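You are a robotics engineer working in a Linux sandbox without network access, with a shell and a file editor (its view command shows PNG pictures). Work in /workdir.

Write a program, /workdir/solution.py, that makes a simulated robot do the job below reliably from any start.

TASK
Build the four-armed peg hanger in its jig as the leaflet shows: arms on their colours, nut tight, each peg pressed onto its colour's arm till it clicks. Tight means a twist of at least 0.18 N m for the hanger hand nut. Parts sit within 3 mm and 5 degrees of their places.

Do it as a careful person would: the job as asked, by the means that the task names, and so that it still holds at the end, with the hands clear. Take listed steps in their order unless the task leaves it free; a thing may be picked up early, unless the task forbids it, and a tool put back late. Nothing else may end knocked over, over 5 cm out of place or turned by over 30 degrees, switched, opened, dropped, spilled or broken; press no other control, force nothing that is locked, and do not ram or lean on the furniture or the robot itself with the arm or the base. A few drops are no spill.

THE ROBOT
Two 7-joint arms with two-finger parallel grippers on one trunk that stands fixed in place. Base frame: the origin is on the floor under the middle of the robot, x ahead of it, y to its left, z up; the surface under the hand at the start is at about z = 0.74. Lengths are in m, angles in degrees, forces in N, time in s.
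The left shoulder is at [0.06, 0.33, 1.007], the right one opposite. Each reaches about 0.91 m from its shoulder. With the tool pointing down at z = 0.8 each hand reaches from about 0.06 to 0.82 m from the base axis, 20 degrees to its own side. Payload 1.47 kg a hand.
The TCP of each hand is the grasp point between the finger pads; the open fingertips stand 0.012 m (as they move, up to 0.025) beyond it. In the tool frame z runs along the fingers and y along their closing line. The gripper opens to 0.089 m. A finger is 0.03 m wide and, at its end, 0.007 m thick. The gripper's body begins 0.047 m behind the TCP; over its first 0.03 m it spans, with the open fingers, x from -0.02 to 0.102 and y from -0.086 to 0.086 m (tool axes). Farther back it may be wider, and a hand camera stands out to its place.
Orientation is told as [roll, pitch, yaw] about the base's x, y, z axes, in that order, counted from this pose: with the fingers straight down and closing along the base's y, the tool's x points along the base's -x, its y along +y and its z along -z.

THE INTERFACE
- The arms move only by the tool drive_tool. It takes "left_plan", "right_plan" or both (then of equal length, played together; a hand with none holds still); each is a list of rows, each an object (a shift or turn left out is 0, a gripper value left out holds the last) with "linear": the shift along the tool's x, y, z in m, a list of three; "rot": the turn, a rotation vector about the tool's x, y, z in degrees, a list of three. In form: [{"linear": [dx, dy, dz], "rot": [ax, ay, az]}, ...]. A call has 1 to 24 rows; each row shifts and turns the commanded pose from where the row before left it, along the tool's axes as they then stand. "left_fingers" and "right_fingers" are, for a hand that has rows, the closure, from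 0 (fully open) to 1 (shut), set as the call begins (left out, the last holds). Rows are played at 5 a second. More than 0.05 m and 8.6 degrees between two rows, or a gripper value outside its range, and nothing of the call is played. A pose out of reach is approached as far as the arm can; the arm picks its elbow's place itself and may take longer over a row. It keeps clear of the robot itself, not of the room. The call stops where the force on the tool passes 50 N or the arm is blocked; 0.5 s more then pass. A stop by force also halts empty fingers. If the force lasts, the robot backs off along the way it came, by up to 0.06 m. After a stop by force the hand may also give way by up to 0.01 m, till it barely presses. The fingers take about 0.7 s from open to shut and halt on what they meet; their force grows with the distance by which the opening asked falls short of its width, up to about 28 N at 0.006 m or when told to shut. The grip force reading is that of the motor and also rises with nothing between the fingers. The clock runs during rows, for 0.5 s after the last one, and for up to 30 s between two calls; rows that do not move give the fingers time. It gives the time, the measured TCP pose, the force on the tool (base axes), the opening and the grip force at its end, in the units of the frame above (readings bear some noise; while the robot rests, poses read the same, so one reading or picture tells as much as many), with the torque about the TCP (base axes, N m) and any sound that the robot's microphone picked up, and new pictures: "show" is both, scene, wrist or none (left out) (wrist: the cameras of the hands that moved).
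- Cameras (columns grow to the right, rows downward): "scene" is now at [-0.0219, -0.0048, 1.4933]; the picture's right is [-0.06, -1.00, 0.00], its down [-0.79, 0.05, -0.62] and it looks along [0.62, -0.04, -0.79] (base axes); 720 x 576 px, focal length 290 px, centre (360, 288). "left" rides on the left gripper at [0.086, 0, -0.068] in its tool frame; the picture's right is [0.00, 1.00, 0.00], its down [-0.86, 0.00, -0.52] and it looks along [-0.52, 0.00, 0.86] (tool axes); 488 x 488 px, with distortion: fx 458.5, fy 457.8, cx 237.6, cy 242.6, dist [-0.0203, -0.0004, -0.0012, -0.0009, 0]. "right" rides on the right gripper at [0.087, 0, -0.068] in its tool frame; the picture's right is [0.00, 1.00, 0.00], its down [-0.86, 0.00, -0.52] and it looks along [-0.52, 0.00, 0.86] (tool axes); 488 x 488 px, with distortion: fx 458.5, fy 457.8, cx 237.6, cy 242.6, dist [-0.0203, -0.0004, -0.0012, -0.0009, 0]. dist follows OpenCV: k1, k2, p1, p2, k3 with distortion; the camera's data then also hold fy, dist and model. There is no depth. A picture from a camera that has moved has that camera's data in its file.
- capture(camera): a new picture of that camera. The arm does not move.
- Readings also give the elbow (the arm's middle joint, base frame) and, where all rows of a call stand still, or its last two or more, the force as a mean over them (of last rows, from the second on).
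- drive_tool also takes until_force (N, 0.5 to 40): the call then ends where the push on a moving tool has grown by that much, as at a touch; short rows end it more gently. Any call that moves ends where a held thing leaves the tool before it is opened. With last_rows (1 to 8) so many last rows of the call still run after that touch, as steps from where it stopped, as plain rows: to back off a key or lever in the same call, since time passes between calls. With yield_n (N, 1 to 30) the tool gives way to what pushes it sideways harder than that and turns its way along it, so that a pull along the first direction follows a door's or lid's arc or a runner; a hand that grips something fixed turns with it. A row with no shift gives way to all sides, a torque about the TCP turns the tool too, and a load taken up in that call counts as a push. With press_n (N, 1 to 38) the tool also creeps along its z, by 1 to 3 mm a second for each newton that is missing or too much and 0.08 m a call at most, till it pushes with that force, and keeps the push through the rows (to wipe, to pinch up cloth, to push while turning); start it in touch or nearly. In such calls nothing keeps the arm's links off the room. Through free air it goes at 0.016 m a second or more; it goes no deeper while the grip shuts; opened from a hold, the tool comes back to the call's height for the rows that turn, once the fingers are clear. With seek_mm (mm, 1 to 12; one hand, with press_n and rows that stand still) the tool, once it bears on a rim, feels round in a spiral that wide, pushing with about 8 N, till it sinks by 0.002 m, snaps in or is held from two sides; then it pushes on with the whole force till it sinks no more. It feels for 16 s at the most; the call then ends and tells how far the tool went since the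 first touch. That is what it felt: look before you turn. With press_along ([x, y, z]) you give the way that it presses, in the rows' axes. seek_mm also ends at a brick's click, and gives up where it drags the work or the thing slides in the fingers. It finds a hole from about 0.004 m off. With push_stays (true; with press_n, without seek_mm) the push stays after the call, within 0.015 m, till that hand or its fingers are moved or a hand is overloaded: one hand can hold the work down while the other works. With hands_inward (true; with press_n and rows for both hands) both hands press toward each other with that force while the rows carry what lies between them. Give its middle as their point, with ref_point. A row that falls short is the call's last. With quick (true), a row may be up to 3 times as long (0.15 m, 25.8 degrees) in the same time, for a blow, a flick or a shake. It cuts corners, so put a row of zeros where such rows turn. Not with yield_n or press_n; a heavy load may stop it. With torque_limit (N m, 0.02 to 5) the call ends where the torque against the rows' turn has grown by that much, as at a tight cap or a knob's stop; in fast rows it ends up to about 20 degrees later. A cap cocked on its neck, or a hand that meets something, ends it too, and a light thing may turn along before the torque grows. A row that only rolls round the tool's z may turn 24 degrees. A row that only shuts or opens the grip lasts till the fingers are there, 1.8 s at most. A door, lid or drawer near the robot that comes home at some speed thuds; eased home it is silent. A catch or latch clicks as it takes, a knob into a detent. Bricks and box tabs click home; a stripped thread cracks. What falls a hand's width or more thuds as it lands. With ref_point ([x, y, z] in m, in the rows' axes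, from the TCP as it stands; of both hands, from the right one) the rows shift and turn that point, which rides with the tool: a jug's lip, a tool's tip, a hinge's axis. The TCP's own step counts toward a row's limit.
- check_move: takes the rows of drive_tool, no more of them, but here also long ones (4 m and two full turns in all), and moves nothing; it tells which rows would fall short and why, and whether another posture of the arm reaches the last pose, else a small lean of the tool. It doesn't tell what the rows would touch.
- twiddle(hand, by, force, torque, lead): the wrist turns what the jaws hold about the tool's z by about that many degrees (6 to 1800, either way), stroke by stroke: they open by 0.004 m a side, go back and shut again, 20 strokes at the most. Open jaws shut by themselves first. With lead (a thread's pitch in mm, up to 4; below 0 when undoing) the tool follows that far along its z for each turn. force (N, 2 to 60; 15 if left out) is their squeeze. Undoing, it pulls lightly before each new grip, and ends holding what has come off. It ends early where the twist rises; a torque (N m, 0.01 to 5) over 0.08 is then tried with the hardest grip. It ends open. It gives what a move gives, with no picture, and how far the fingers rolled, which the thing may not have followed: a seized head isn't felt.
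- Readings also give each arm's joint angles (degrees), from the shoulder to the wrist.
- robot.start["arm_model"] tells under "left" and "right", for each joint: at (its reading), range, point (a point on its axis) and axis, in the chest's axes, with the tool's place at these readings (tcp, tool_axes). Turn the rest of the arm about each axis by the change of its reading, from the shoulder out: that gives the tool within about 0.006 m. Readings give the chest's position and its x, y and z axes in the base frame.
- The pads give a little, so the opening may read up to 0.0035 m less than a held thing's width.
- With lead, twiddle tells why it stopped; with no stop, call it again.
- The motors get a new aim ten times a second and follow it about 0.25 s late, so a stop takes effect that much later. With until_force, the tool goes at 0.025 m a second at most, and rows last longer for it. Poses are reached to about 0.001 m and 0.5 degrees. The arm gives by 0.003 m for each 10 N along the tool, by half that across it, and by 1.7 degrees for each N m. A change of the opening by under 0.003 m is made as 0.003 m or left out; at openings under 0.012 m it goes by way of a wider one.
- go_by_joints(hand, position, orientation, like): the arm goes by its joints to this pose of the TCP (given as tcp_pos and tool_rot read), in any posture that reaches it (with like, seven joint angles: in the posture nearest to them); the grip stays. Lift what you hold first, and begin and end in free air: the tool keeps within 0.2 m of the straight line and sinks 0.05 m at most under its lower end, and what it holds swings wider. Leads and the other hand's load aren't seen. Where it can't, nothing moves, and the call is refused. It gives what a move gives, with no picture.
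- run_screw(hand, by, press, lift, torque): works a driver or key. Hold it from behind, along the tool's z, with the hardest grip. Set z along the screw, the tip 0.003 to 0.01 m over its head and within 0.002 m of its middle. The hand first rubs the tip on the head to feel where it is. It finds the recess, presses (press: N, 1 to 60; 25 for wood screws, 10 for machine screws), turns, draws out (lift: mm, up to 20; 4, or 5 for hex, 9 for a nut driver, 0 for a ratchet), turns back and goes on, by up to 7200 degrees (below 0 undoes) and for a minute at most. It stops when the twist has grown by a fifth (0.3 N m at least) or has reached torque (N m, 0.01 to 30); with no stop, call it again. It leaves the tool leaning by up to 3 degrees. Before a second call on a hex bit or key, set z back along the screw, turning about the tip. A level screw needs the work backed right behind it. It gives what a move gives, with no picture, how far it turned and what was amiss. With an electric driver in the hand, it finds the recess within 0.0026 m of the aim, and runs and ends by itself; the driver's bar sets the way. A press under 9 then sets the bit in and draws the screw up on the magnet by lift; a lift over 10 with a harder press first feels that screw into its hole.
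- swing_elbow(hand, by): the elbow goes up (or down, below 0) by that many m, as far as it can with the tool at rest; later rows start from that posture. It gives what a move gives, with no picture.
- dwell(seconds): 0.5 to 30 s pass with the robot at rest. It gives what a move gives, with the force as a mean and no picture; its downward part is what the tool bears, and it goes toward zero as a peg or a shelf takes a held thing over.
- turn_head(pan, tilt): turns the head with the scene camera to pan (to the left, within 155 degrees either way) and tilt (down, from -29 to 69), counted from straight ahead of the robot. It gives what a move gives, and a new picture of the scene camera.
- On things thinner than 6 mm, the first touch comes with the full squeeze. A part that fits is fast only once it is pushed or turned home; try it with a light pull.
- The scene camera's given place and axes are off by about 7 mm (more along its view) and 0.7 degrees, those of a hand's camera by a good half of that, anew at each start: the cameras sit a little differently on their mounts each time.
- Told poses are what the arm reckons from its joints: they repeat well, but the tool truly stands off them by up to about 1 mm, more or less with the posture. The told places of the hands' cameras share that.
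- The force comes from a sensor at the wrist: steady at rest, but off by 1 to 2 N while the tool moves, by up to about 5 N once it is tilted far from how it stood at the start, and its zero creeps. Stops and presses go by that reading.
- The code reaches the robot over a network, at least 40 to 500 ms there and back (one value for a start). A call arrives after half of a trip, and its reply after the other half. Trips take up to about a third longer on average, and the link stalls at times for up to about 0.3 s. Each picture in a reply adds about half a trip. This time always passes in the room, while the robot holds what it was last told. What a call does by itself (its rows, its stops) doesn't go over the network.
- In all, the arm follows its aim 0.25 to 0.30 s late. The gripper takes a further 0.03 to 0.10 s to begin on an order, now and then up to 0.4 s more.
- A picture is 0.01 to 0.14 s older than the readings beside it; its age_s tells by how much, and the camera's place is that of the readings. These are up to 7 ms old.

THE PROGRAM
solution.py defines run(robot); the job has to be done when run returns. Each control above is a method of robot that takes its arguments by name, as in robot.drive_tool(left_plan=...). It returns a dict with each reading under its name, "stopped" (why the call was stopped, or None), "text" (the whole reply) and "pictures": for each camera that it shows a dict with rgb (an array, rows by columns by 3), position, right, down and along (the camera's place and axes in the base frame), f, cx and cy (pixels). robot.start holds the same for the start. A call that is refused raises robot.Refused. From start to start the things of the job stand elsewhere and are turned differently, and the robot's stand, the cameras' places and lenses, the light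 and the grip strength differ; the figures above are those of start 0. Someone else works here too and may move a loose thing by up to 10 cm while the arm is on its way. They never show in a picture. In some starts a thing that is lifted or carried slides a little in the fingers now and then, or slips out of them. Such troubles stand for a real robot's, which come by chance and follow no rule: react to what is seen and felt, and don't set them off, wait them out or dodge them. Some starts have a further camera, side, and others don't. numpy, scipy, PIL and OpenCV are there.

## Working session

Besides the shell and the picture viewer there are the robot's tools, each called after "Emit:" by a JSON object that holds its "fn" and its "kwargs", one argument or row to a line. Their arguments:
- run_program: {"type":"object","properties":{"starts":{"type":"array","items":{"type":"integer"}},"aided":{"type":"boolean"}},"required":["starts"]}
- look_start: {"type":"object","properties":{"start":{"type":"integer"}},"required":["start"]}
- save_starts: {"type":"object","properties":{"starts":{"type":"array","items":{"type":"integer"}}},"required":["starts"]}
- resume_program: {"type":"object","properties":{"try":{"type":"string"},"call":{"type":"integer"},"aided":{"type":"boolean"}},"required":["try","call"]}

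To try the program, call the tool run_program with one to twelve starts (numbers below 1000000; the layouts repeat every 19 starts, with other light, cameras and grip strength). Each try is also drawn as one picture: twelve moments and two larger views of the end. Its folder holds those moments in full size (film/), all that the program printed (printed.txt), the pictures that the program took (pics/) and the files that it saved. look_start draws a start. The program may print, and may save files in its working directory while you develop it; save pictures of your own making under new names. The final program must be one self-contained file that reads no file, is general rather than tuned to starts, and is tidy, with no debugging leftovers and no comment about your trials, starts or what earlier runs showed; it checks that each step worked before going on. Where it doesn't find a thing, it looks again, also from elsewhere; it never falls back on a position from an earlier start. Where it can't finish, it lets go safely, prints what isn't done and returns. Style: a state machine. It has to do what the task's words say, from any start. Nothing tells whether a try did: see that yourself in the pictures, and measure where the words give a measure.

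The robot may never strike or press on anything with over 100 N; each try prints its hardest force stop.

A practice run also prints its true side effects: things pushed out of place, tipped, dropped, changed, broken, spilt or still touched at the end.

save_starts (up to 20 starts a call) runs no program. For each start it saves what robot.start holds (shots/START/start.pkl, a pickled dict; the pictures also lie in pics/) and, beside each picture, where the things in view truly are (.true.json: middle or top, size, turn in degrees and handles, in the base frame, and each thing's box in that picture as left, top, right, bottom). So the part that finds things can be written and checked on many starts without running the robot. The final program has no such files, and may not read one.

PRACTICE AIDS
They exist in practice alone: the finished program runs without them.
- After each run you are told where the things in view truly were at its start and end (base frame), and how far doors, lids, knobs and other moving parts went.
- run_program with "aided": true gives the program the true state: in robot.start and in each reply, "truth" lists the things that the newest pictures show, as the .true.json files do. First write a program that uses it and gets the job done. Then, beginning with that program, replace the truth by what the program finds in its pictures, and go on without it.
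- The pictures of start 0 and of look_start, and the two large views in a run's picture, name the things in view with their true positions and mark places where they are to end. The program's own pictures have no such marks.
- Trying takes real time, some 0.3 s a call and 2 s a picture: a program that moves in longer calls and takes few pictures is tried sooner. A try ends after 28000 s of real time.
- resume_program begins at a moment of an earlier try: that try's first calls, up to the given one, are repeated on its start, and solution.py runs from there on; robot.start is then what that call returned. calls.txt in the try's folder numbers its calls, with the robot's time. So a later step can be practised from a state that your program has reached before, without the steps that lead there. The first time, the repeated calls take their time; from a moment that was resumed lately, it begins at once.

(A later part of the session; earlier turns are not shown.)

```bash
cd /workdir && cat src/g_job.py
```

```text
# ---------------------------------------------------------------- the job

OVERVIEW = [(0.08, 0.03), (0.08, 0.27), (-0.12, 0.31)]      # spots to look at, on a hand's own side
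OUTSKIRTS = [(-0.16, 0.0), (0.22, 0.1), (0.2, 0.42), (-0.05, 0.48)]
NEAR, FAR = 0.19, 0.44      # distances to look from
PROBES = np.array([(0, 0), (0, 0), (1.5, 0), (-1.5, 0), (0, 1.5), (0, -1.5)]) * MM     # aims, as insertions fail
NUT_TORQUE, NUT_PITCH = 0.27, 1.5
PEG_FORCES = (30, 40)
ATTEMPTS = 10


class Job:
    """The state machine. Each state is a method that returns the next state, or None at the end."""

    def __init__(self, robot):
        self.hands = [Hand(robot, name) for name in ('right', 'left')]
        self.world = World()
        self.calibrated = False
        self.part = None        # the part being worked on
        self.seats = None       # the poses in which it may sit
        self.seat = None        # the one chosen
        self.hand = None        # the hand and the grasp for it
        self.grasp = None
        self.holding = False
        self.tight = False
        self.trouble = None
        self.attempts = Counter()
        self.misses = Counter()

    def run(self):
        state = self.find_jig
        while state:
            try:
                state = state()
            except Trouble as trouble:
                print(f'{self.part or "jig"}: {trouble}')
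                self.trouble = trouble
                self.attempts[self.part] += 1
                state = self.recover if self.attempts[self.part] < ATTEMPTS else self.give_up

    # ------------------------------------------------------------ moving and looking

    def travel(self, hand, goal, opening=None, relief=None):
        """Take a hand to a pose in free air, with the other one out of the way."""
        for other in self.hands:
            if other is not hand and not other.parked:
                self.park(other, relief=relief)
        self.go(hand, goal, opening, relief)

    def go(self, hand, goal, opening=None, relief=None):
        carrying = self.holding and hand is self.hand
        load = apply(inverse(self.grasp.pose), self.part.shape.cloud) if carrying else None
        narrower = opening is not None and opening < hand.opening
        hand.parked = False
        way = route(hand, goal, opening if narrower else hand.opening, relief or self.world.relief(), load)
        for stretch in np.array_split(way, len(way) // 16 + 1):
            hand.move(stretch, rest=1, opening=opening if narrower else None)
            hand.lift_elbow()
        if opening is not None and opening > hand.opening + 2 * MM:
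            hand.grip(opening)

    def park(self, hand, aside=0.42, relief=None):
        place = shift(0.37 - hand.jig[0, 3], hand.side * aside, 0.24) @ turn('z', 180) @ DOWN
        self.go(hand, place, relief=relief)
        hand.parked = True

    def views(self, hand, points, distance, count):
        """Pictures of points from several sides."""
        pictures = []
        for pose in viewpoints(hand, np.reshape(points, (-1, 3)), distance, count, self.world.relief(self.part)):
            self.travel(hand, pose, FULL_OPENING)
            pictures.append(hand.look())
        return pictures

    def overview(self, hand):
        return [picture for x, y in OVERVIEW for picture in self.views(hand, (x, hand.side * y, BOARD_Z), FAR, 2)]

    def close_views(self, points, count=3):
        middle = points.mean(0)
        some = points[np.linspace(0, len(points) - 1, 12).astype(int)]
        return self.views(self.nearest_hand(middle), some - some.mean(0) + middle, NEAR, count)

    def nearest_hand(self, point):
        return min(self.hands, key=lambda hand: np.linalg.norm(apply(hand.jig, point[None])[0] - hand.shoulder)
                   + 0.06 * hand.parked)

    def inspect(self, part, points):
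        """Look closely at what seems to be a part. Tells whether it is one; if so, its pose is taken."""
        pictures = self.close_views(points)
        clumps_seen = self.world.traces(part, pictures, points.mean(0)) if pictures else []
        part.inspected = any(self.world.identify(part, clump, pictures) for clump in clumps_seen[:2])
        return part.inspected

    # ------------------------------------------------------------ states: getting to know the place

    def find_jig(self):
        """Find the hub from high up."""
        anything = Relief([box((-400, 600), (-700, 700), (0, 70))])
        hand, other = self.hands
        hand.jig = other.jig = shift(0.55, 0, HUB_ABOVE_FLOOR)
        self.park(other, 0.34, anything)
        for y, x in itertools.product((-0.04, 0.08, -0.2), (-0.14, -0.24, -0.05)):
            self.go(hand, shift(x, y, 0.26) @ DOWN, relief=anything)
            found = find_hub(hand.look(), 0)
            if found:
                hub = hand.jig @ found[1]
                hand.jig = other.jig = shift(*hub[:2, 3], HUB_ABOVE_FLOOR) @ turn('z', heading(hub))
                return self.survey
        raise Trouble('the hub is not to be seen')

    def survey(self):
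        """Calibrate each hand on the jig, and look over the table with it."""
        world, overview = self.world, []
        for hand in self.hands:
            close = self.views(hand, (0, 0, 0), NEAR, 4)
            self.feel_level(hand)
            far = self.overview(hand)
            hand.learn_mount(close + far)
            hand.white_gain = white_gain(close)
            for picture in close + far:
                picture.develop()
            if not calibrate(hand, close + far):
                raise Trouble(f'the {hand.name} camera does not agree with the jig')
            overview += far
        self.calibrated = True
        leaflet = find_leaflet(overview)
        world.leaflet = world.leaflet if leaflet is None else leaflet
        world.take_stock(overview)
        return self.next_step

    def feel_level(self, hand):
        """Touch a post's top with the fingertips, which fixes the jig's height."""
        opening = 6 * MM
        post = turn('z', hand.side * 135) @ shift(0.15, 0, fingertip(opening)) @ DOWN
        self.travel(hand, raised(post, 25 * MM), opening)
        hand.look()
        for depth, back in ((45 * MM, 4 * MM), (33 * MM, 25 * MM)):
            if not hand.touch(raised(hand.aimed, -depth), 2):
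                raise Trouble('the post is not there')
            hand.jig = raised(hand.jig, hand.pose[2, 3] - fingertip(hand.opening))
            hand.move([raised(post, back)])

    def take_stock(self):
        """Look over the whole table again, as things may have been moved."""
        self.world.take_stock([picture for hand in self.hands for picture in self.overview(hand)])
        return self.next_step

    # ------------------------------------------------------------ states: choosing and finding a part

    def next_step(self):
        """Choose the next part and its seats, in the leaflet's order."""
        world = self.world
        loose = [part for part in world.parts if part.seat is None]
        if not loose:
            return self.review
        first = loose[0]
        alike = [part for part in loose if part.shape is first.shape and (part.shape is ARM or part.colour == first.colour)]
        missing = [part for part in alike if part.pose is None]
        if missing:
            self.part = missing[0]
            return self.search
        if first.shape is ARM:
            self.part = self.choose_arm(alike)
            self.seats = arm_seat(self.part.colour)[None]
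        elif first.shape is PEG:
            self.part, self.seats = self.choose_peg(alike)
        else:
            self.part = first
            height = ARM_TOP if first is world.plate else PLATE_TOP
            self.seats = np.array([shift(z=height) @ turn('z', yaw) for yaw in range(0, 360, 30)])
        return self.plan if self.part.inspected else self.examine

    def choose_arm(self, arms):
        """The arm that lies nearest to the seats of the others, so that none of them comes to lie over it."""
        def clearance(arm):
            lines = [apply(arm_seat(other.colour), ARM.cloud[::9]) for other in arms if other is not arm]
            return min((np.linalg.norm(line[:, :2] - arm.pose[:2, 3], axis=1).min() for line in lines), default=0)
        return min(arms, key=lambda arm: clearance(arm) + (lean(arm.pose) > 60))

    def choose_peg(self, pegs):
        """The peg for the outermost free stud, out of the easiest way to share the studs among the pegs."""
        arm = self.world.arms[pegs[0].colour]
        studs = [arm.pose @ shift(x * MM, 0, ARM_TOP) for x in STUDS[::-1]]
        taken = [peg.pose for peg in self.world.pegs if peg.seat is not None]
        seats = [np.array([stud, stud @ turn('z', 180)]) for stud in studs
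                 if all(gap(stud, pose)[0] > 15 * MM for pose in taken)]
        costs = []
        for peg in pegs:
            relief = self.world.relief(peg)
            options = pick_options(self.hands, peg, relief)
            costs.append([getattr(direct_option(peg, options, seat, relief), 'cost', 30 if options else 60) for seat in seats])
        order = min(itertools.permutations(range(len(pegs))),
                    key=lambda order: sum(costs[peg][stud] * 0.99 ** stud for stud, peg in enumerate(order)))
        return pegs[order[0]], seats[0]

    def examine(self):
        """Measure the part from close by."""
        part = self.part
        if self.inspect(part, apply(part.pose, part.shape.cloud)):
            return self.plan
        raise Lost('it is not where it was')

    def search(self):
        """Look for a part: around where it was last, then all over the table."""
        part, world, pictures, tried = self.part, self.world, [], []
        spots = [(x, hand.side * y) for spots in (OVERVIEW, OUTSKIRTS) for hand in self.hands for x, y in spots]
        spots.sort(key=lambda spot: np.linalg.norm(spot - part.last_seen[:2]))
        for spot in [part.last_seen[:2]] + spots:
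            target = np.r_[spot, BOARD_Z]
            pictures += self.views(self.nearest_hand(target), target, FAR, 3)
            world.read_rack(pictures)
            if part.pose is not None:
                return self.next_step
            for clump in world.traces(part, pictures)[:3]:
                if all(np.linalg.norm(clump.mean(0) - place) > 20 * MM for place in tried):
                    tried.append(clump.mean(0))
                    if self.inspect(part, clump):
                        return self.next_step
        self.attempts[part] += ATTEMPTS // 2
        raise Trouble('it is not to be found')

    # ------------------------------------------------------------ states: moving a part

    def plan(self):
        """Choose the hand and the grasp: straight to the seat if possible, else by way of the board."""
        part, relief = self.part, self.world.relief(self.part)
        options = pick_options(self.hands, part, relief)
        best = direct_option(part, options, self.seats, relief)
        if options and (best is None or best.cost > options[0].cost + 12):
            stops = stopovers(self.hands, part, self.seats, relief)
            ways = [option._replace(cost=option.cost + 6 + best_stopover(option.hand, option.grasp, *stops, relief)[0])
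                    for option in options[:60]]
            best = min(ways + [best] * bool(best), key=lambda option: option.cost)
        if best is None or best.cost == np.inf:
            raise Lost('no grasp reaches it')
        _, self.hand, self.grasp = best
        return self.pick

    def pick(self):
        """Check the part's place from just above it, grip it and lift it."""
        part, hand, grasp = self.part, self.hand, self.grasp
        skew = gap(grasp.pose, grasp.reach)[1]
        self.travel(hand, backed(part.pose @ grasp.reach), open_width(grasp))
        fit = self.world.measure(part, part.pose, part.doubt, [hand.look()])
        if fit.support < 0.5 or fit.count < 20 or gap(fit.pose, part.pose)[0] > 5 * MM:
            raise Lost('it is not where it was')
        part.pose = fit.pose
        goal = part.pose @ grasp.reach
        hand.move([backed(goal, 22 * MM)], rest=1)
        hand.settle(backed(goal, 22 * MM), 0.6 * MM)
        if hand.touch(goal, 5) and gap(hand.pose, goal)[0] > 2 * MM:
            raise Lost('the fingers met something on the way to it')
        hand.settle(goal, 0.5 * MM)
        hand.grip(0)
        if not -3.5 * MM < hand.opening - grasp.width < 2.5 * MM + 10 * MM * (skew > 20):
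            hand.grip(open_width(grasp))
            raise Lost('the fingers did not close on it')
        error = step_between(goal, hand.pose) * (1, 0, 1, 0, 1, 0)
        self.grasp = grasp._replace(pose=grasp.pose @ nudge(error))
        self.holding = True
        part.forget()
        if hand.touch(raised(hand.aimed, 14 * MM), 12, 5 * MM):
            self.let_go()
            raise Lost('it is caught')
        hand.move([raised(hand.aimed, 20 * MM)], rest=1)
        self.check_hold(hand.look(), skew)
        return self.deliver

    def check_hold(self, picture, skew=0.0):
        """See how the part sits between the fingers. Tells how far it has moved there."""
        part, hand = self.part, self.hand
        if hand.opening < self.grasp.width - 4 * MM:
            raise Dropped('the fingers are empty')
        guess = picture.tool @ inverse(self.grasp.pose)
        pads = picture.tool @ shift(z=fingertip(hand.opening) - 8 * MM)
        steady = self.world.measure(part, guess, spread((0.3, 1, 0.3), (0.3 + skew, 0.4, 0.5)), [picture], axes=pads)
        slid = self.world.measure(part, guess, spread((4, 1, 4), (0.5 + skew, 8, 0.5)), [picture], axes=pads,
                                  reaches=(24, 14, 8, 4, 2))
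        fit = slid if slid.support > steady.support + 0.12 else steady
        if fit.support < 0.45:
            return 0.0
        self.grasp = self.grasp._replace(pose=inverse(fit.pose) @ picture.tool)
        return gap(guess, fit.pose)[0]

    def deliver(self):
        """Carry the part to just over its seat, if the grasp allows, and see part and seat in one picture."""
        part, hand, world = self.part, self.hand, self.world
        for _ in range(4):
            cost, seat = best_seat(hand, part, self.grasp, self.seats, world.relief())
            if cost == np.inf:
                break
            self.travel(hand, raised(seat, part.shape.entry + 8 * MM) @ self.grasp.pose)
            picture = hand.look()
            if self.check_hold(picture) < 1.5 * MM:
                held, mark = picture.tool @ inverse(self.grasp.pose), world.landmark(part)
                fit = world.measure(mark, mark.pose, spread((2, 2, 0.1), (0.1, 0.1, 2)), [picture], reaches=(10, 5, 2),
                                    blinds=[(part.colour, apply(held, block)) for block in part.shape.blocks])
                self.seat = fit.pose @ inverse(mark.pose) @ seat if fit.support > 0.7 and fit.count > 25 else seat
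                return self.insert
        return self.set_down

    def set_down(self):
        """Lay the part on a free spot of the board, to take it anew."""
        self.attempts[self.part] += 1
        self.lay_aside()
        return self.examine if self.attempts[self.part] < ATTEMPTS else self.give_up

    def lay_aside(self):
        part, hand, relief = self.part, self.hand, self.world.relief()
        cost, pose = best_stopover(hand, self.grasp, *stopovers(self.hands, part, self.seats, relief), relief)
        if cost == np.inf:
            raise Trouble('there is no place to lay it down')
        self.travel(hand, raised(pose, 20 * MM) @ self.grasp.pose)
        self.check_hold(hand.look())
        hand.move([raised(pose, 12 * MM) @ self.grasp.pose])
        hand.touch(raised(hand.aimed, -22 * MM), 2, 2 * MM)
        if lean(pose) > 10:
            hand.move([raised(hand.aimed, 3 * MM)])
        self.let_go(6 * MM)

    def let_go(self, extra=RELEASE_OPENING):
        """Open the fingers a little and draw them back."""
        part, hand = self.part, self.hand
        part.pose, part.doubt, part.inspected = hand.pose @ inverse(self.grasp.pose), spread(1.5, 3), False
        self.holding = False
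        hand.grip(hand.opening + extra)
        hand.move([backed(hand.aimed, 14 * MM)], row_shift=7 * MM)
        hand.move([backed(hand.aimed, APPROACH - 14 * MM)], rest=1)

    # ------------------------------------------------------------ states: fitting a part

    def height(self):
        """How far the held part is over its seat."""
        return (self.hand.pose @ inverse(self.grasp.pose))[2, 3] - self.seat[2, 3]

    def miss(self, what):
        self.misses[self.part] += 1
        return Trouble(what)

    def insert(self):
        """Lower the part onto its pins, bolt or stud."""
        part, hand = self.part, self.hand
        probe = shift(*PROBES[self.misses[part] % len(PROBES)], part.shape.entry + 2 * MM)
        over = self.seat @ probe @ self.grasp.pose
        hand.move([over], rest=1)
        hand.settle(over, 0.3 * MM)
        hand.sounds = ''
        hand.touch(raised(hand.aimed, -part.shape.entry - 8 * MM), 4, 2.5 * MM)
        if part.shape is PEG:
            return self.press_home
        if part.shape is NUT:
            return self.tighten
        if self.height() > 2 * MM:
            raise self.miss('it does not go down')
        self.let_go()
        return self.verify

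    def press_home(self):
        """Press the peg until it clicks."""
        part, hand = self.part, self.hand
        for force in PEG_FORCES:
            start = hand.aimed
            if not hand.touch(raised(start, -30 * MM), force, 1.3 * MM):
                hand.drive([raised(start, hand.pose[2, 3] - start[2, 3])])
            if 'snap' in hand.sounds or 'click' in hand.sounds:
                break
        else:
            if not hand.touch(raised(hand.aimed, 10 * MM), 4, MM):
                raise self.miss('it does not click')
            hand.move([raised(hand.aimed, -MM)])
        self.let_go()
        part.pose = part.seat = self.seat
        return self.next_step

    def tighten(self):
        """Run the nut down until it takes the torque."""
        part, hand = self.part, self.hand
        hand.drive([raised(hand.aimed, -2.5 * MM)])
        self.holding, part.pose, part.doubt = False, self.seat, spread(1.5, 3)
        for _ in range(4):
            hand.call('twiddle', hand=hand.name, by=1800, force=15, torque=NUT_TORQUE, lead=NUT_PITCH)
            self.tight = 'rose to the torque' in hand.reply['text']
            if self.tight:
                break
        hand.move([backed(hand.aimed)], rest=1)
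        if not self.tight:
            raise Lost('it does not get tight')
        return self.verify

    def verify(self):
        """See that the part sits as it should."""
        part = self.part
        pictures = [self.hand.look()]
        for _ in range(2):
            fit = self.world.measure(part, self.seat, spread((2, 2, 0.5), (0.3, 0.3, 3)), pictures)
            distance, angle = gap(self.seat, fit.pose)
            if fit.support > 0.7 and fit.count > 25 and distance < 2.5 * MM and (angle < 1.5 or part.shape is not ARM):
                part.seat = self.seat
                part.pose = shift(*fit.pose[:2, 3], self.seat[2, 3]) @ turn('z', heading(fit.pose))
                return self.next_step
            pictures = self.close_views(apply(self.seat, part.shape.cloud))
        raise Lost('it does not sit right')

    def review(self):
        """Look the whole hanger over."""
        world = self.world
        for colour, arm in world.arms.items():
            pictures = self.close_views(apply(arm.pose, ARM.cloud + (0, 0, 0.02)), 2)
            for part in [arm] + [peg for peg in world.pegs if peg.colour == colour]:
                world.measure(part, part.pose, spread((2, 2, 1), (1, 1, 3)), pictures)
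        return self.withdraw

    # ------------------------------------------------------------ states: trouble, and the end

    def recover(self):
        """Back away, drop what is no longer known, and go on from there."""
        part, trouble, self.trouble = self.part, self.trouble, None
        if self.holding and (isinstance(trouble, Dropped) or self.hand.opening < self.grasp.width - 4 * MM):
            self.holding = False
            part.last_seen = (self.hand.pose @ inverse(self.grasp.pose))[:3, 3]
        elif isinstance(trouble, Lost) and part.inspected:
            part.inspected = False
        elif isinstance(trouble, Lost):
            part.forget()
        for hand in self.hands:
            if hand.pose[2, 3] < 0.12:
                hand.drive([raised(hand.aimed, 25 * MM) if self.holding else backed(hand.aimed, 30 * MM)], row_shift=10 * MM)
        if not self.calibrated:
            return self.find_jig
        if self.holding:
            return self.deliver if self.misses[part] != 3 else self.set_down
        return self.take_stock if self.attempts[part] % 4 == 0 else self.next_step

    def give_up(self):
        """Put down what is held, safely."""
        try:
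            if self.holding:
                self.lay_aside()
        except Trouble as trouble:
            print(f'{self.part}: {trouble}')
        return self.withdraw

    def withdraw(self):
        """Take the hands clear and tell what is not done."""
        for hand in self.hands:
            try:
                if not hand.parked:
                    self.park(hand)
            except Trouble as trouble:
                print(trouble)
        undone = [str(part) for part in self.world.parts if part.seat is None]
        print('Not fitted: ' + ', '.join(undone) if undone else 'The hanger is built.')
        return None


def run(robot):
    Job(robot).run()
```

```bash
cd /workdir && cat dev/debug.py dev/build.sh dev/load.py dev/ed.py dev/show.sh dev/pegs.py; ls runs; ls runs/009_start20
```

```text
# ================= development wrapper (not part of the final program)
import pickle, time, traceback, os
np.set_printoptions(suppress=True, linewidth=250, precision=2)
LOG = open('log.txt', 'w'); PICS = []; CALLS = [0]; SNAPS = {}; JOB = [None]
def log(*a): print(*a, file=LOG, flush=True)
def six(p): return np.r_[p[:3, 3] / MM, Rotation.from_matrix(p[:3, :3]).as_euler('xyz', degrees=True)].round(2)
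def mmdeg(s): return np.r_[s[:3] / MM, np.degrees(s[3:])].round(2)

class Spy:
    def __init__(self, robot): self._r = robot; self.start = robot.start; self.Refused = robot.Refused
    def __getattr__(self, name):
        def f(**k):
            r = getattr(self._r, name)(**k); CALLS[0] += 1
            if name != 'capture':
                h = k.get('hand') or ('left' if 'left_plan' in k else 'right')
                extra = [l for l in r['text'].splitlines() if not l.startswith(('t:', 'left_', 'right_', 'chest', 'head')) and 'joints allow' not in l]
                extra = [l.replace('the force on the tool changed by as much as was asked; the commanded pose now lies on the row\'s line, as far along as the tool got', 'TOUCH') for l in extra]
                if abs(r[h + '_elbow'][1]) > 0.46: extra.append(f'ELBOW {r[h + "_elbow"]}')
                o = ' '.join(f'{a[-7:]}={round(b, 2)}' for a, b in k.items() if 'plan' not in a and a != 'hand')
                log(f'    #{CALLS[0]} t{r["t"]} {h[0]} {name if name != "drive_tool" else len(k[h + "_plan"])}', o or '', r[h + '_tcp_pos'], 'F', r[h + '_force'], 'T', r[h + '_wrist_torque'], 'w', r[h + '_grip_width'], r[h + '_grip_force'], ' | '.join(extra)[:600])
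            return r
        return f

_look = Hand.look
def look(self):
    p = _look(self); p.index = len(PICS)
    PICS.append(dict(hand=self.name, opening=p.opening, told=p.told, told_tool=p.told_tool, focal=p.focal, centre=p.centre, distortion=p.distortion,
                     raw=cv2.imencode('.png', p.raw)[1], tag=STATE[0], call=CALLS[0]))
    log(f'   pic {p.index} #{CALLS[0]} off', mmdeg(self.offset)[:3], 'J', self.reading('joint angles')); return p
Hand.look = look
MEASURES = []
_wm = World.measure
def wm(self, part, guess, doubt, pictures, **o):
    f = _wm(self, part, guess, doubt, pictures, **o); ax = o.get('axes', guess)
    log(f'   measure {part} pics {[p.index for p in pictures]} sup {f.support:.2f} n {f.count} pose', six(f.pose), 'step', mmdeg(step_between(ax, f.pose @ inverse(guess) @ ax)))
    MEASURES.append(dict(part=self.parts.index(part) if part in self.parts else -1, guess=guess, doubt=doubt, pics=[p.index for p in pictures], o=o, fit=tuple(f), poses=[q.pose for q in self.parts]))
    return f
World.measure = wm
_rec = recognise
def recognise(shape, colour, clump, pictures, others):
    f = _rec(shape, colour, clump, pictures, others)
    log(f'   recognise {colour} {shape.name} pics {[p.index for p in pictures]} clump {len(clump)} {(clump.mean(0) / MM).round()} sup {f.support:.2f} n {f.count} pose', six(f.pose)); return f

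STATE = ['']
STOP = lambda job: False
_lg = Job.let_go
def lg(self, *a):
    if self.seat is not None: log('  let go, height', round(self.height() / MM, 2), self.hand.sounds)
    return _lg(self, *a)
Job.let_go = lg
HAND_KEYS = ('jig', 'mount', 'told_mount', 'offset', 'white_gain', 'aim', 'parked', 'shoulder', 'reply', 'sounds')
def snapshot(job, name):
    idx = lambda p: None if p is None else job.world.parts.index(p)
    rest = {k: v for k, v in job.__dict__.items() if k not in ('hands', 'world', 'part', 'hand', 'grasp', 'attempts', 'misses', 'trouble', 'pictures')}
    return pickle.dumps(dict(state=name, hands={h.name: {k: ({a: b for a, b in h.reply.items() if a not in ('pictures', 'truth')} if k == 'reply' else getattr(h, k)) for k in HAND_KEYS} for h in job.hands},
                parts=[{k: v for k, v in p.__dict__.items() if k != 'shape'} for p in job.world.parts], part=idx(job.part),
                hand=job.hand and job.hand.name, grasp=job.grasp and tuple(job.grasp), rest=rest))
def wrap(name):
    f = getattr(Job, name)
    def g(self, *a):
        STATE[0] = name; SNAPS[CALLS[0], name] = snapshot(self, name); t0 = time.process_time()
        log(f'STATE {name} #{CALLS[0]} {self.part}')
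        if name in ('press_home', 'tighten'): log('  short', round(self.height() / MM, 2))
        if name == 'next_step' and STOP(self): return self.withdraw
        try: r = f(self, *a)
        except Trouble as t: log('TROUBLE', type(t).__name__, t); raise
        if name == 'survey':
            for h in self.hands: log('  CAL', h.name, six(h.jig), mmdeg(step_between(np.eye(4), h.mount)), (h.told_mount[:3, 3] / MM).round(2), h.white_gain)
            log('  missing', [str(p) for p in self.world.parts if p.pose is None], 'leaflet', (self.world.leaflet[[0, -1]] / MM).round().tolist())
        if name in ('plan', 'pick', 'deliver'): log('  grasp', self.hand.name, six(self.grasp.pose), 'skew', round(gap(self.grasp.pose, self.grasp.reach)[1]), 'w', self.grasp.width, 'cpu', round(time.process_time() - t0, 1))
        return r
    g.__name__ = name
    setattr(Job, name, g)
for n in 'find_jig survey next_step examine search plan pick deliver set_down insert verify tighten review recover withdraw give_up press_home take_stock straighten'.split():
    if hasattr(Job, n): wrap(n)

def restore(robot, path, call, name):
    d = pickle.load(open(path, 'rb')); s = pickle.loads(d['snaps'][call, name])
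    job = Job.__new__(Job); job.hands = []; job.world = World(); job.world.leaflet = d['leaflet']
    for n in ('right', 'left'):
        h = Hand.__new__(Hand); h.robot, h.name, h.side = robot, n, 1 if n == 'left' else -1; h.__dict__.update(s['hands'][n]); job.hands.append(h)
    for p, v in zip(job.world.parts, s['parts']): p.__dict__.update(v)
    job.part = None if s['part'] is None else job.world.parts[s['part']]
    job.hand = next((h for h in job.hands if h.name == s['hand']), None); job.grasp = s['grasp'] and Grasp(*s['grasp'])
    job.attempts = Counter(); job.misses = Counter(); job.trouble = None; job.calibrated = True; job.seat = None; job.__dict__.update(s['rest']); CALLS[0] = call
    return job

def run(robot):
    spy = Spy(robot)
    job = restore(spy, *RESUME) if RESUME else Job(spy)
    try:
        if 'experiment' in globals(): experiment(job)
        else:
            if RESUME: job.find_jig = getattr(job, RESUME[2])
            job.run()
    except Exception: log(traceback.format_exc()); print(traceback.format_exc()[-600:])
    finally:
        pickle.dump(dict(hands={h.name: {k: getattr(h, k) for k in HAND_KEYS[:5] + ('shoulder',)} for h in job.hands}, pics=PICS, snaps=SNAPS, measures=MEASURES, leaflet=job.world.leaflet.astype(np.float32)), open('dump.pkl', 'wb'))
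#!/bin/bash
# build.sh [resume-tuple] [extra file]
cd /workdir; cat src/*.py dev/debug.py > solution.py; echo "RESUME = ${1:-None}" >> solution.py
[ -n "$2" ] && cat $2 >> solution.py
python3 -c "import ast;ast.parse(open('solution.py').read())"; cd /tmp && python3 -c "
import sys,time; t=time.time(); exec(open('/workdir/solution.py').read()); print('ok',round(time.time()-t,1),{k.name:len(v) for k,v in GRASPS.items()})"
import pickle, types, numpy as np, cv2, sys, os
def lib(*names):
    m = types.ModuleType('sol')
    exec(compile(''.join(open(f'/workdir/src/{n}').read() for n in sorted(os.listdir('/workdir/src')) if n.endswith('.py') and (not names or n[0] in names)), 'sol', 'exec'), m.__dict__)
    return m
def load(m, path):
    d = pickle.load(open(path, 'rb'))
    hands = {}
    for n, h in d['hands'].items():
        hands[n] = types.SimpleNamespace(name=n, opening=0.089, **h)
    pics = []
    for p in d['pics']:
        h = hands[p['hand']]; h.opening = p['opening']; h.told = lambda p=p: p['told_tool']
        raw = p['raw'] if getattr(p['raw'], 'ndim', 1) == 3 else cv2.imdecode(p['raw'], 1)
        t = p['told']
        pic = m.Picture(dict(rgb=raw, position=t[:3, 3], right=t[:3, 0], down=t[:3, 1], along=t[:3, 2], f=p['focal'][0], fy=p['focal'][1], cx=p['centre'][0], cy=p['centre'][1], dist=p['distortion']), h)
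        pic.tag = p['tag']; pics.append(pic)
    return hands, pics, d
def mont(ims, cols, out='/workdir/pics/m.png', scale=1.0, labels=None):
    ims = [np.ascontiguousarray(i) for i in ims]
    if scale != 1: ims = [cv2.resize(i, None, fx=scale, fy=scale, interpolation=cv2.INTER_AREA if scale < 1 else cv2.INTER_CUBIC) for i in ims]
    h = max(i.shape[0] for i in ims); w = max(i.shape[1] for i in ims)
    rows = -(-len(ims) // cols); M = np.zeros((rows * h, cols * w, 3), np.uint8)
    for k, i in enumerate(ims):
        i = i.copy()
        cv2.putText(i, str(labels[k] if labels else k), (3, 14), 0, 0.5, (255, 0, 0), 1)
        M[k // cols * h:k // cols * h + i.shape[0], k % cols * w:k % cols * w + i.shape[1]] = i
    cv2.imwrite(out, M[..., ::-1])

np.set_printoptions(suppress=True, linewidth=250, precision=2)
from scipy.spatial.transform import Rotation
def six(p): return np.r_[p[:3, 3] * 1000, Rotation.from_matrix(p[:3, :3]).as_euler('xyz', degrees=True)].round(2)
def world_at(m, d, key):
    w = m.World(); s = pickle.loads(d['snaps'][key]); w.leaflet = d['leaflet']
    for p, v in zip(w.parts, s['parts']): p.__dict__.update(v)
    return w, s
def draw(m, pic, shape, pose, im=None, col=(255, 255, 255), z=1):
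    im = cv2.resize(pic.raw, None, fx=z, fy=z, interpolation=cv2.INTER_CUBIC) if im is None else im
    pts, _ = m.outline(pic, shape, pose, 2.0); r, _ = m.rims(pic, shape, pose)
    for u in pic.project(m.apply(pose, np.r_[pts, r])): cv2.circle(im, tuple(np.rint((u + .5) * z - .5).astype(int).tolist()), 0, col, -1)
    return im
def sub(path, old, new, n=1):
    s=open(path).read(); assert s.count(old)>=1, (path, old[:70]); open(path,'w').write(s.replace(old,new) if n==0 else s.replace(old,new,n))
A,B,C,D,W,F,G=['/workdir/src/'+x for x in 'a_geom.py b_vision.py c_robot.py d_scene.py e_world.py f_plan.py g_job.py'.split()]
DBG='/workdir/dev/debug.py'
#!/bin/bash
# show.sh run from to [width]
awk -v a=$2 -v b=$3 '{ if (match($0,/#[0-9]+/)) n=substr($0,RSTART+1,RLENGTH-1)+0; if (n>=a && n<=b) print }' /workdir/runs/$1/log.txt | grep -v "^   pic" | sed -e 's/  */ /g' -e 's/, /,/g' -e 's/stopped in row \([0-9]*\) ([a-z]* hand):/row\1/' | cut -c1-${4:-200}
import sys,re
for r in sys.argv[1:]:
    L=open(f'runs/{r}/log.txt').read().splitlines(); print(r)
    for i,l in enumerate(L):
        if l.startswith('STATE press_home'):
            j=i+1
            while j<len(L) and not L[j].startswith('STATE'): j+=1
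            k=i
            while not L[k].startswith('STATE insert'): k-=1
            g=re.search(r'grasp (\w)\w+ \[(.*?)\]',L[k-1]); gv=[float(x) for x in g[2].split()]
            mk=re.search(r'sup (\S+) n (\d+).*step \[(.*?)\]',L[k-2]); st=[float(x) for x in mk[3].split()]
            out=f'{l.split()[2]} {l.split()[3][:2]} {g[1]} g({gv[0]:.0f},{gv[2]:.1f},p{gv[4]:.0f}) mk{mk[1]}({st[0]:.1f},{st[1]:.1f},{st[5]:.1f}) sh{L[i+1].split()[1]}'
            p0=eval(re.search(r'(\[[^\]]*\]) F',L[i-1])[1])
            for q in L[i+2:j]:
                m=re.search(r'_force=(\d+) (\[.*?\]) F (\[.*?\])(.*)',q)
                if m:
                    p=eval(m[2]); out+=f' | {m[1]}N d({(p[0]-p0[0])*1e3:.1f},{(p[1]-p0[1])*1e3:.1f},{(p[2]-p0[2])*1e3:.1f})'+('' if 'TOUCH' in m[4] else ' nostop'+m[3])+(' SNAP' if 'heard' in m[4] else '')
                if 'let go' in q: out+=' h'+q.split()[3]
            print(out)
002_start1
003_start0
004_start0
005_start0
006_start18
007_start10
007_start12
007_start14
007_start16
007_start3
007_start7
008_start1
008_start2
009_start20
009_start21
009_start22
009_start26
009_start28
009_start29
009_start33
009_start37
calls.txt
dump.pkl
film
film.png
log.txt
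pics
printed.txt
solution.py
```

```bash
cd /workdir && for r in 22 26 28 29; do echo "== $r"; cat runs/009_start$r/printed.txt | head -20; grep -n "STATE\|TROUBLE" runs/009_start$r/log.txt | cut -d: -f2- | tr '\n' ';' | sed 's/STATE //g' | cut -c1-1500; echo; done
```

```text
== 22
orange nut: no grasp reaches it
orange nut: no grasp reaches it
orange nut: no grasp reaches it
orange nut: no grasp reaches it
orange nut: no grasp reaches it
orange nut: no grasp reaches it
orange nut: no grasp reaches it
orange nut: no grasp reaches it
orange nut: no grasp reaches it
orange nut: no grasp reaches it
Not fitted: orange nut, pink peg, pink peg, pink peg, yellow peg, yellow peg, yellow peg, blue peg, blue peg, blue peg, green peg, green peg, green peg
find_jig #0 None;survey #4 None;next_step #70 None;examine #70 blue arm;plan #77 blue arm;pick #77 blue arm;deliver #89 blue arm;insert #92 blue arm;verify #98 blue arm;next_step #99 blue arm;examine #99 green arm;plan #106 green arm;pick #106 green arm;deliver #117 green arm;insert #119 green arm;verify #126 green arm;next_step #127 green arm;examine #127 yellow arm;plan #134 yellow arm;pick #134 yellow arm;deliver #144 yellow arm;insert #146 yellow arm;verify #155 yellow arm;next_step #156 yellow arm;examine #156 pink arm;plan #167 pink arm;pick #167 pink arm;deliver #176 pink arm;insert #178 pink arm;verify #185 pink arm;next_step #186 pink arm;examine #186 white clamp plate;plan #195 white clamp plate;pick #195 white clamp plate;deliver #206 white clamp plate;insert #209 white clamp plate;verify #217 white clamp plate;next_step #218 white clamp plate;examine #218 orange nut;plan #227 orange nut;TROUBLE Lost no grasp reaches it;recover #227 orange nut;next_step #228 orange nut;examine #228 orange nut;plan #234 orange nut;TROUBLE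 Lost no grasp reaches it;recover #234 orange nut;next_step #235 orange nut;examine #235 orange nut;plan #241 orange nut;TROUBLE Lost no grasp reaches it;recover #241 orange nut;next_step #242 orange nut;examine #242 orange nut;plan #248 orange nut;TROUBLE Lost no grasp reaches it;recover #248 orange nut;take_stock #249 orange nut;next_step #279 orange nut;examine #279 orange nut;plan #287 orange nut;TROUBLE Lost no grasp reaches it;recover #287 ora

== 26
blue arm: it does not go down
blue arm: it does not go down
green arm: no grasp reaches it
green arm: no grasp reaches it
green arm: no grasp reaches it
green arm: no grasp reaches it
green arm: the fingers met something on the way to it
green arm: no grasp reaches it
green arm: no grasp reaches it
green arm: no grasp reaches it
green arm: no grasp reaches it
green arm: no grasp reaches it
Not fitted: green arm, white clamp plate, orange nut, pink peg, pink peg, pink peg, yellow peg, yellow peg, yellow peg, blue peg, blue peg, blue peg, green peg, green peg, green peg
find_jig #0 None;survey #4 None;next_step #67 None;examine #67 blue arm;plan #74 blue arm;pick #74 blue arm;deliver #83 blue arm;insert #86 blue arm;TROUBLE Trouble it does not go down;recover #92 blue arm;deliver #93 blue arm;insert #95 blue arm;TROUBLE Trouble it does not go down;recover #98 blue arm;deliver #99 blue arm;insert #101 blue arm;verify #107 blue arm;next_step #108 blue arm;examine #108 yellow arm;plan #117 yellow arm;pick #117 yellow arm;deliver #126 yellow arm;insert #128 yellow arm;verify #136 yellow arm;next_step #137 yellow arm;examine #137 pink arm;plan #149 pink arm;pick #149 pink arm;deliver #159 pink arm;insert #162 pink arm;verify #171 pink arm;next_step #172 pink arm;examine #172 green arm;plan #180 green arm;TROUBLE Lost no grasp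 reaches it;recover #180 green arm;next_step #181 green arm;examine #181 green arm;plan #188 green arm;TROUBLE Lost no grasp reaches it;recover #188 green arm;next_step #189 green arm;examine #189 green arm;plan #196 green arm;TROUBLE Lost no grasp reaches it;recover #196 green arm;next_step #197 green arm;examine #197 green arm;plan #204 green arm;TROUBLE Lost no grasp reaches it;recover #204 green arm;take_stock #205 green arm;next_step #236 green arm;examine #236 green arm;plan #246 green arm;pick #246 green arm;TROUBLE Lost the fingers met something on the way to it;recover #251 green arm;next_step #252 green arm;examine #252 green arm;plan #260 green arm;TROUBLE Lost no grasp reaches it;recover #260 green arm;next_step #

== 28
yellow arm: there is no place to lay it down
yellow arm: there is no place to lay it down
yellow arm: there is no place to lay it down
yellow arm: there is no place to lay it down
yellow arm: there is no place to lay it down
yellow arm: there is no place to lay it down
Not fitted: yellow arm, pink arm, white clamp plate, orange nut, pink peg, pink peg, pink peg, yellow peg, yellow peg, yellow peg, blue peg, blue peg, blue peg, green peg, green peg, green peg
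find_jig #0 None;survey #4 None;next_step #67 None;examine #67 green arm;plan #77 green arm;pick #77 green arm;deliver #87 green arm;insert #89 green arm;verify #98 green arm;next_step #99 green arm;examine #99 blue arm;plan #108 blue arm;pick #108 blue arm;deliver #119 blue arm;insert #122 blue arm;verify #128 blue arm;next_step #129 blue arm;examine #129 yellow arm;plan #138 yellow arm;pick #138 yellow arm;deliver #150 yellow arm;set_down #150 yellow arm;TROUBLE Trouble there is no place to lay it down;recover #150 yellow arm;deliver #151 yellow arm;set_down #151 yellow arm;TROUBLE Trouble there is no place to lay it down;recover #151 yellow arm;deliver #152 yellow arm;set_down #152 yellow arm;TROUBLE Trouble there is no place to lay it down;recover #152 yellow arm;deliver #153 yellow arm;set_down #153 yellow arm;TROUBLE Trouble there is no place to lay it down;recover #153 yellow arm;deliver #154 yellow arm;set_down #154 yellow arm;TROUBLE Trouble there is no place to lay it down;give_up #154 yellow arm;withdraw #154 yellow arm;

== 29
yellow arm: no grasp reaches it
yellow arm: no grasp reaches it
yellow arm: no grasp reaches it
yellow arm: no grasp reaches it
yellow arm: no grasp reaches it
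yellow arm: no grasp reaches it
yellow arm: no grasp reaches it
yellow arm: no grasp reaches it
yellow arm: no grasp reaches it
yellow arm: no grasp reaches it
Not fitted: yellow arm, white clamp plate, orange nut, pink peg, pink peg, pink peg, yellow peg, yellow peg, yellow peg, blue peg, blue peg, blue peg, green peg, green peg, green peg
find_jig #0 None;survey #4 None;next_step #71 None;examine #71 green arm;plan #81 green arm;pick #81 green arm;deliver #93 green arm;insert #96 green arm;verify #105 green arm;next_step #106 green arm;examine #106 blue arm;plan #114 blue arm;pick #114 blue arm;deliver #126 blue arm;insert #129 blue arm;verify #135 blue arm;next_step #136 blue arm;examine #136 pink arm;plan #149 pink arm;pick #149 pink arm;deliver #158 pink arm;insert #160 pink arm;verify #167 pink arm;next_step #168 pink arm;examine #168 yellow arm;plan #171 yellow arm;TROUBLE Lost no grasp reaches it;recover #171 yellow arm;next_step #172 yellow arm;examine #172 yellow arm;plan #174 yellow arm;TROUBLE Lost no grasp reaches it;recover #174 yellow arm;next_step #175 yellow arm;examine #175 yellow arm;plan #177 yellow arm;TROUBLE Lost no grasp reaches it;recover #177 yellow arm;next_step #178 yellow arm;examine #178 yellow arm;plan #180 yellow arm;TROUBLE Lost no grasp reaches it;recover #180 yellow arm;take_stock #181 yellow arm;next_step #212 yellow arm;examine #212 yellow arm;plan #216 yellow arm;TROUBLE Lost no grasp reaches it;recover #216 yellow arm;next_step #217 yellow arm;examine #217 yellow arm;plan #219 yellow arm;TROUBLE Lost no grasp reaches it;recover #219 yellow arm;next_step #220 yellow arm;examine #220 yellow arm;plan #222 yellow arm;TROUBLE Lost no grasp reaches it;recover #222 yellow arm;next_step #223 yellow arm;examine #223 yellow arm;plan #225 yellow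 arm;TROUBLE Lost no grasp reaches it;re
```

View /workdir/runs/009_start26/film.png

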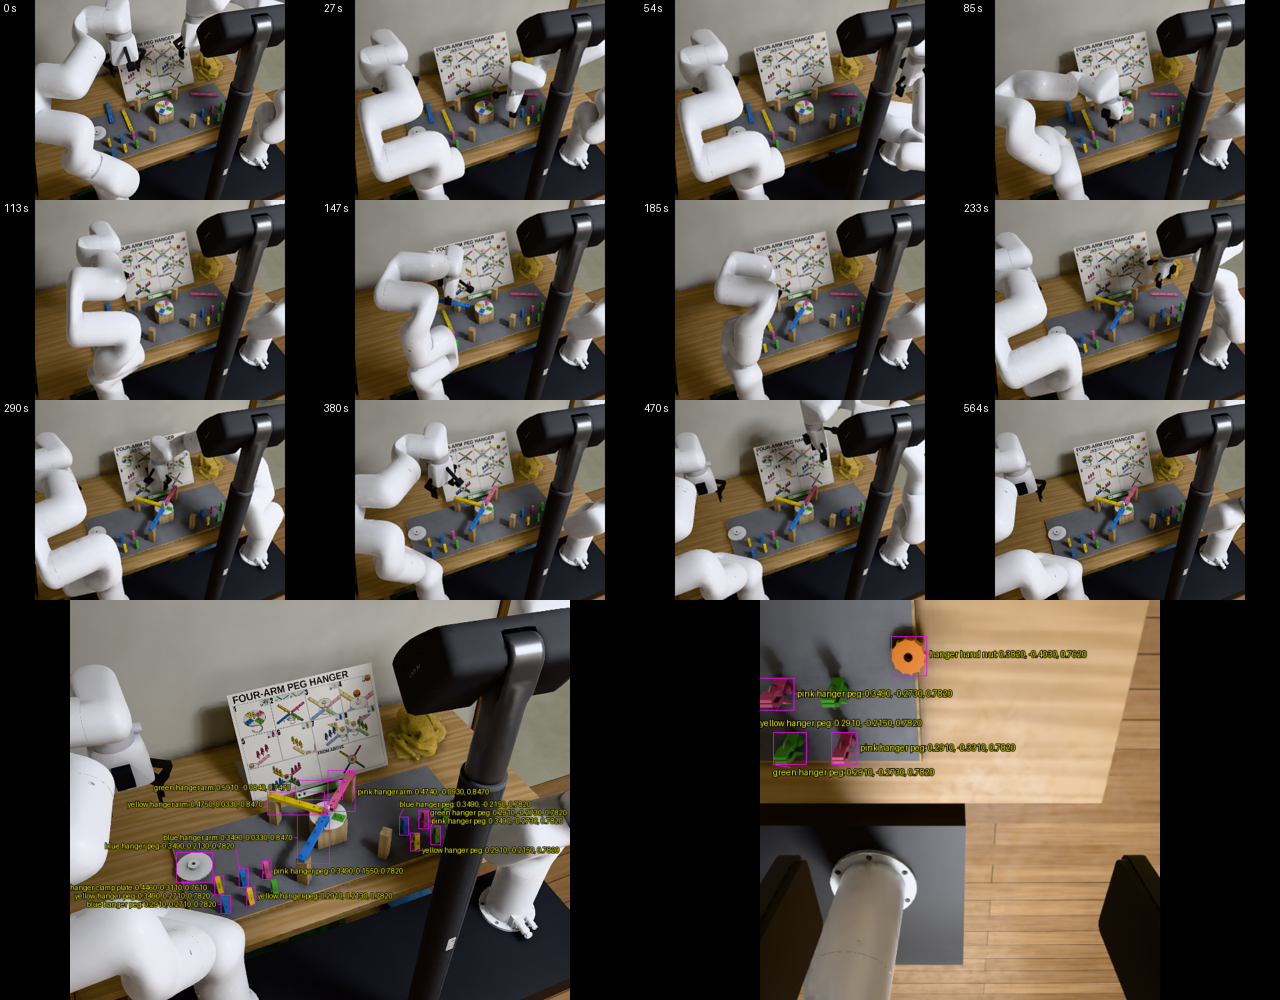

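```bash
cd /workdir && dev/show.sh 009_start26 172 252 220 | grep -v "^ #" | head -60; dev/show.sh 009_start26 246 251 260; dev/show.sh 009_start29 168 180 220 | grep -v "^ #"; dev/show.sh 009_start22 218 234 220 | grep -v "^ #"; dev/show.sh 009_start28 129 151 220 | grep -v "^ #"; grep "missing" runs/009_start{22,26,28,29}/log.txt
```

```text
 measure pink arm pics [45] sup 1.00 n 184 pose [ 63.41 -62.71 -0.27 0. -0. -45.27] step [ 0.68 0.49 -0.27 0. -0. -0.27]
STATE next_step #172 pink arm
STATE examine #172 green arm
 recognise green arm pics [46,47,48] clump 4603 [178. -54. -87.] sup 0.77 n 502 pose [181.11 -53.31 -92.36 45.85 0.04 -90.25]
STATE plan #180 green arm
TROUBLE Lost no grasp reaches it
STATE recover #180 green arm
STATE next_step #181 green arm
STATE examine #181 green arm
 recognise green arm pics [49,50,51] clump 4421 [178. -53. -87.] sup 0.87 n 579 pose [180.99 -54.01 -92.78 45.44 0.17 -90.22]
STATE plan #188 green arm
TROUBLE Lost no grasp reaches it
STATE recover #188 green arm
STATE next_step #189 green arm
STATE examine #189 green arm
 recognise green arm pics [52,53,54] clump 4452 [178. -54. -87.] sup 0.92 n 599 pose [181.1 -54.07 -92.84 45.16 0.24 -90.29]
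STATE plan #196 green arm
TROUBLE Lost no grasp reaches it
STATE recover #196 green arm
STATE next_step #197 green arm
STATE examine #197 green arm
 recognise green arm pics [55,56,57] clump 4428 [178. -54. -87.] sup 0.90 n 583 pose [181.02 -54.44 -92.7 45.15 0.22 -90.26]
STATE plan #204 green arm
TROUBLE Lost no grasp reaches it
STATE recover #204 green arm
STATE take_stock #205 green arm
 recognise green arm pics [64,58,65,59] clump 1359 [177. -53. -87.] sup 0.99 n 444 pose [180.66 -53.65 -92.72 44.7 0.2 -90.26]
 recognise white clamp plate pics [66,69,67,68] clump 2335 [ 33. 340. -74.] sup 0.87 n 284 pose [ 35.01 341.37 -84.07 -0.66 -0.5 -78.12]
 measure white clamp plate pics [66,69,67,68] sup 0.71 n 232 pose [ 35.48 342.32 -85.91 -0.02 -0.01 -75.58] step [-0.83 0.65 0.09 -0.02 -0.01 2.53]
 recognise orange nut pics [61,63,62,60] clump 426 [ -29. -373. -77.] sup 1.00 n 180 pose [ -28.89 -372.6 -85.75 -0. 1.18 -96.65]
 measure orange nut pics [61,63,62,60] sup 0.99 n 179 pose [ -28.9 -372.81 -85.96 -0. 0.01 -95.39] step [ 0.2 0.02 0.04 -0. 0.01 1.26]
 recognise yellow peg pics [62,63,65] clump 219 [-119. -187. -56.] sup 0.89 n 96 pose [-120.42 -184.68 -85.03 0.46 0.2 1.45]
 measure yellow peg pics [62,63,65] sup 0.84 n 87 pose [-120.44 -184.69 -85.97 0.01 0. 1.62] step [-0.02 -0.01 0.03 0.01 0. 0.17]
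STATE next_step #236 green arm
STATE examine #236 green arm
 recognise green arm pics [70,71,72] clump 4471 [177. -55. -87.] sup 0.79 n 532 pose [180.86 -53.6 -93.94 37.02 0.03 -90.22]
STATE plan #246 green arm
 grasp right [ 8.85 0. 29.69 180. 14. 180. ] skew 24 w 0.018000000000000002 cpu 0.1
STATE pick #246 green arm
 measure green arm pics [73] sup 0.89 n 187 pose [180.75 -53.87 -94.84 36.26 -0.07 -90.3 ] step [ 0.27 -0.63 -0.66 -0.76 -0.13 0. ]
TROUBLE Lost the fingers met something on the way to it
STATE recover #251 green arm
STATE next_step #252 green arm
STATE examine #252 green arm
 recognise green arm pics [70,71,72] clump 4471 [177. -55. -87.] sup 0.79 n 532 pose [180.86 -53.6 -93.94 37.02 0.03 -90.22]
STATE plan #246 green arm
 grasp right [ 8.85 0. 29.69 180. 14. 180. ] skew 24 w 0.018000000000000002 cpu 0.1
STATE pick #246 green arm
 #247 t414.7 r 15 fingers=0.57 [0.5765,-0.0888,0.8465] F [0.9,-0.5,-0.4] T [0.09,0.13,-0.02] w 0.0383 0.1 
 #248 t418.3 r 15 fingers=0.57 [0.5735,-0.081,0.8156] F [0.6,-0.4,-0.9] T [0.06,0.06,-0.06] w 0.0383 0.0 
 measure green arm pics [73] sup 0.89 n 187 pose [180.75 -53.87 -94.84 36.26 -0.07 -90.3 ] step [ 0.27 -0.63 -0.66 -0.76 -0.13 0. ]
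 #250 t419.7 r 2 [0.5791,-0.0879,0.7928] F [0.6,-0.3,-0.7] T [0.04,0.07,-0.04] w 0.0383 0.1 
 #251 t421.8 r 6 l_force=5 [0.5835,-0.0919,0.7772] F [0.9,-0.2,0.3] T [0.03,0.13,-0.05] w 0.0383 0.1 row6 TOUCH
TROUBLE Lost the fingers met something on the way to it
STATE recover #251 green arm
 measure pink arm pics [43] sup 1.00 n 205 pose [ 63.09 -62.28 -0.28 -0. -0.12 -45.02] step [ 0.15 0.57 -0.28 -0. -0.12 -0.02]
STATE next_step #168 pink arm
STATE examine #168 yellow arm
 recognise yellow arm pics [44] clump 5250 [179. 37. -86.] sup 0.99 n 235 pose [175.06 36.1 -86.96 134.46 -0.09 93.15]
STATE plan #171 yellow arm
TROUBLE Lost no grasp reaches it
STATE recover #171 yellow arm
STATE next_step #172 yellow arm
STATE examine #172 yellow arm
 recognise yellow arm pics [45] clump 5252 [180. 36. -86.] sup 1.00 n 236 pose [175.11 35.73 -87.28 134.5 -0.19 93.15]
STATE plan #174 yellow arm
TROUBLE Lost no grasp reaches it
STATE recover #174 yellow arm
STATE next_step #175 yellow arm
STATE examine #175 yellow arm
 recognise yellow arm pics [46] clump 5257 [179. 36. -86.] sup 1.00 n 236 pose [174.98 35.79 -87.08 134.61 -0.24 93.12]
STATE plan #177 yellow arm
TROUBLE Lost no grasp reaches it
STATE recover #177 yellow arm
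STATE next_step #178 yellow arm
STATE examine #178 yellow arm
 recognise yellow arm pics [47] clump 5265 [180. 36. -86.] sup 1.00 n 237 pose [175.14 35.96 -87.19 134.56 -0.13 93.15]
STATE plan #180 yellow arm
TROUBLE Lost no grasp reaches it
STATE recover #180 yellow arm
 measure white clamp plate pics [57] sup 0.97 n 77 pose [ -0.26 -0.49 9.94 -0.02 0.03 -150.05] step [ 0.47 0.29 -0.06 -0.02 0.03 -0.05]
STATE next_step #218 white clamp plate
STATE examine #218 orange nut
 recognise orange nut pics [58,59,60] clump 1449 [-160. -371. -85.] sup 0.97 n 213 pose [-154.27 -371.18 -89.55 -44.83 -3.61 83.99]
STATE plan #227 orange nut
TROUBLE Lost no grasp reaches it
STATE recover #227 orange nut
STATE next_step #228 orange nut
STATE examine #228 orange nut
 recognise orange nut pics [61,62,63] clump 1455 [-160. -371. -85.] sup 0.98 n 216 pose [-154.3 -371.27 -89.59 -44.55 -4.07 83.53]
STATE plan #234 orange nut
TROUBLE Lost no grasp reaches it
STATE recover #234 orange nut
 measure blue arm pics [36] sup 0.95 n 196 pose [-61.72 61.89 -0.7 0. 0.12 134.88] step [-1.09 -0.12 -0.7 0. 0.12 -0.12]
STATE next_step #129 blue arm
STATE examine #129 yellow arm
 recognise yellow arm pics [37,38,39] clump 4601 [158. 83. -86.] sup 0.93 n 631 pose [156.52 86.8 -89.25 -30.79 -4.24 -97.6 ]
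STATE plan #138 yellow arm
 grasp left [ 51.15 0. 29.69 180. -14. 180. ] skew 24 w 0.018000000000000002 cpu 0.1
STATE pick #138 yellow arm
 measure yellow arm pics [40] sup 1.00 n 169 pose [157.15 86.13 -89.94 -29.85 -4.13 -97.56] step [ 0.53 0.99 -0.26 0.94 0.08 0.09]
 measure yellow arm pics [41] sup 0.32 n 54 pose [159.93 86.41 -56.09 -6.07 -4.12 -97.58] step [ 0. 0.68 0. 0.28 0. -0.04]
 measure yellow arm pics [41] sup 0.60 n 96 pose [160.41 90.11 -49.94 -6.44 -2.42 -97.71] step [ 4. 0.13 -4.12 0.65 1.71 -0. ]
 grasp left [ 54.24 -0.28 24.95 179.36 -12.01 179.99] skew 23 w 0.018000000000000002 cpu 0.2
STATE deliver #150 yellow arm
 grasp left [ 54.24 -0.28 24.95 179.36 -12.01 179.99] skew 23 w 0.018000000000000002 cpu 0.0
STATE set_down #150 yellow arm
TROUBLE Trouble there is no place to lay it down
STATE recover #150 yellow arm
STATE deliver #151 yellow arm
 grasp left [ 54.24 -0.28 24.95 179.36 -12.01 179.99] skew 23 w 0.018000000000000002 cpu 0.0
STATE set_down #151 yellow arm
TROUBLE Trouble there is no place to lay it down
STATE recover #151 yellow arm
runs/009_start22/log.txt:  missing [] leaflet [[230.0, -252.0, -96.0], [563.0, 191.0, 175.0]]
runs/009_start26/log.txt:  missing [] leaflet [[204.0, -300.0, -96.0], [501.0, 167.0, 175.0]]
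runs/009_start28/log.txt:  missing [] leaflet [[209.0, -213.0, -96.0], [502.0, 244.0, 175.0]]
runs/009_start29/log.txt:  missing [] leaflet [[240.0, -263.0, -96.0], [553.0, 189.0, 175.0]]
```

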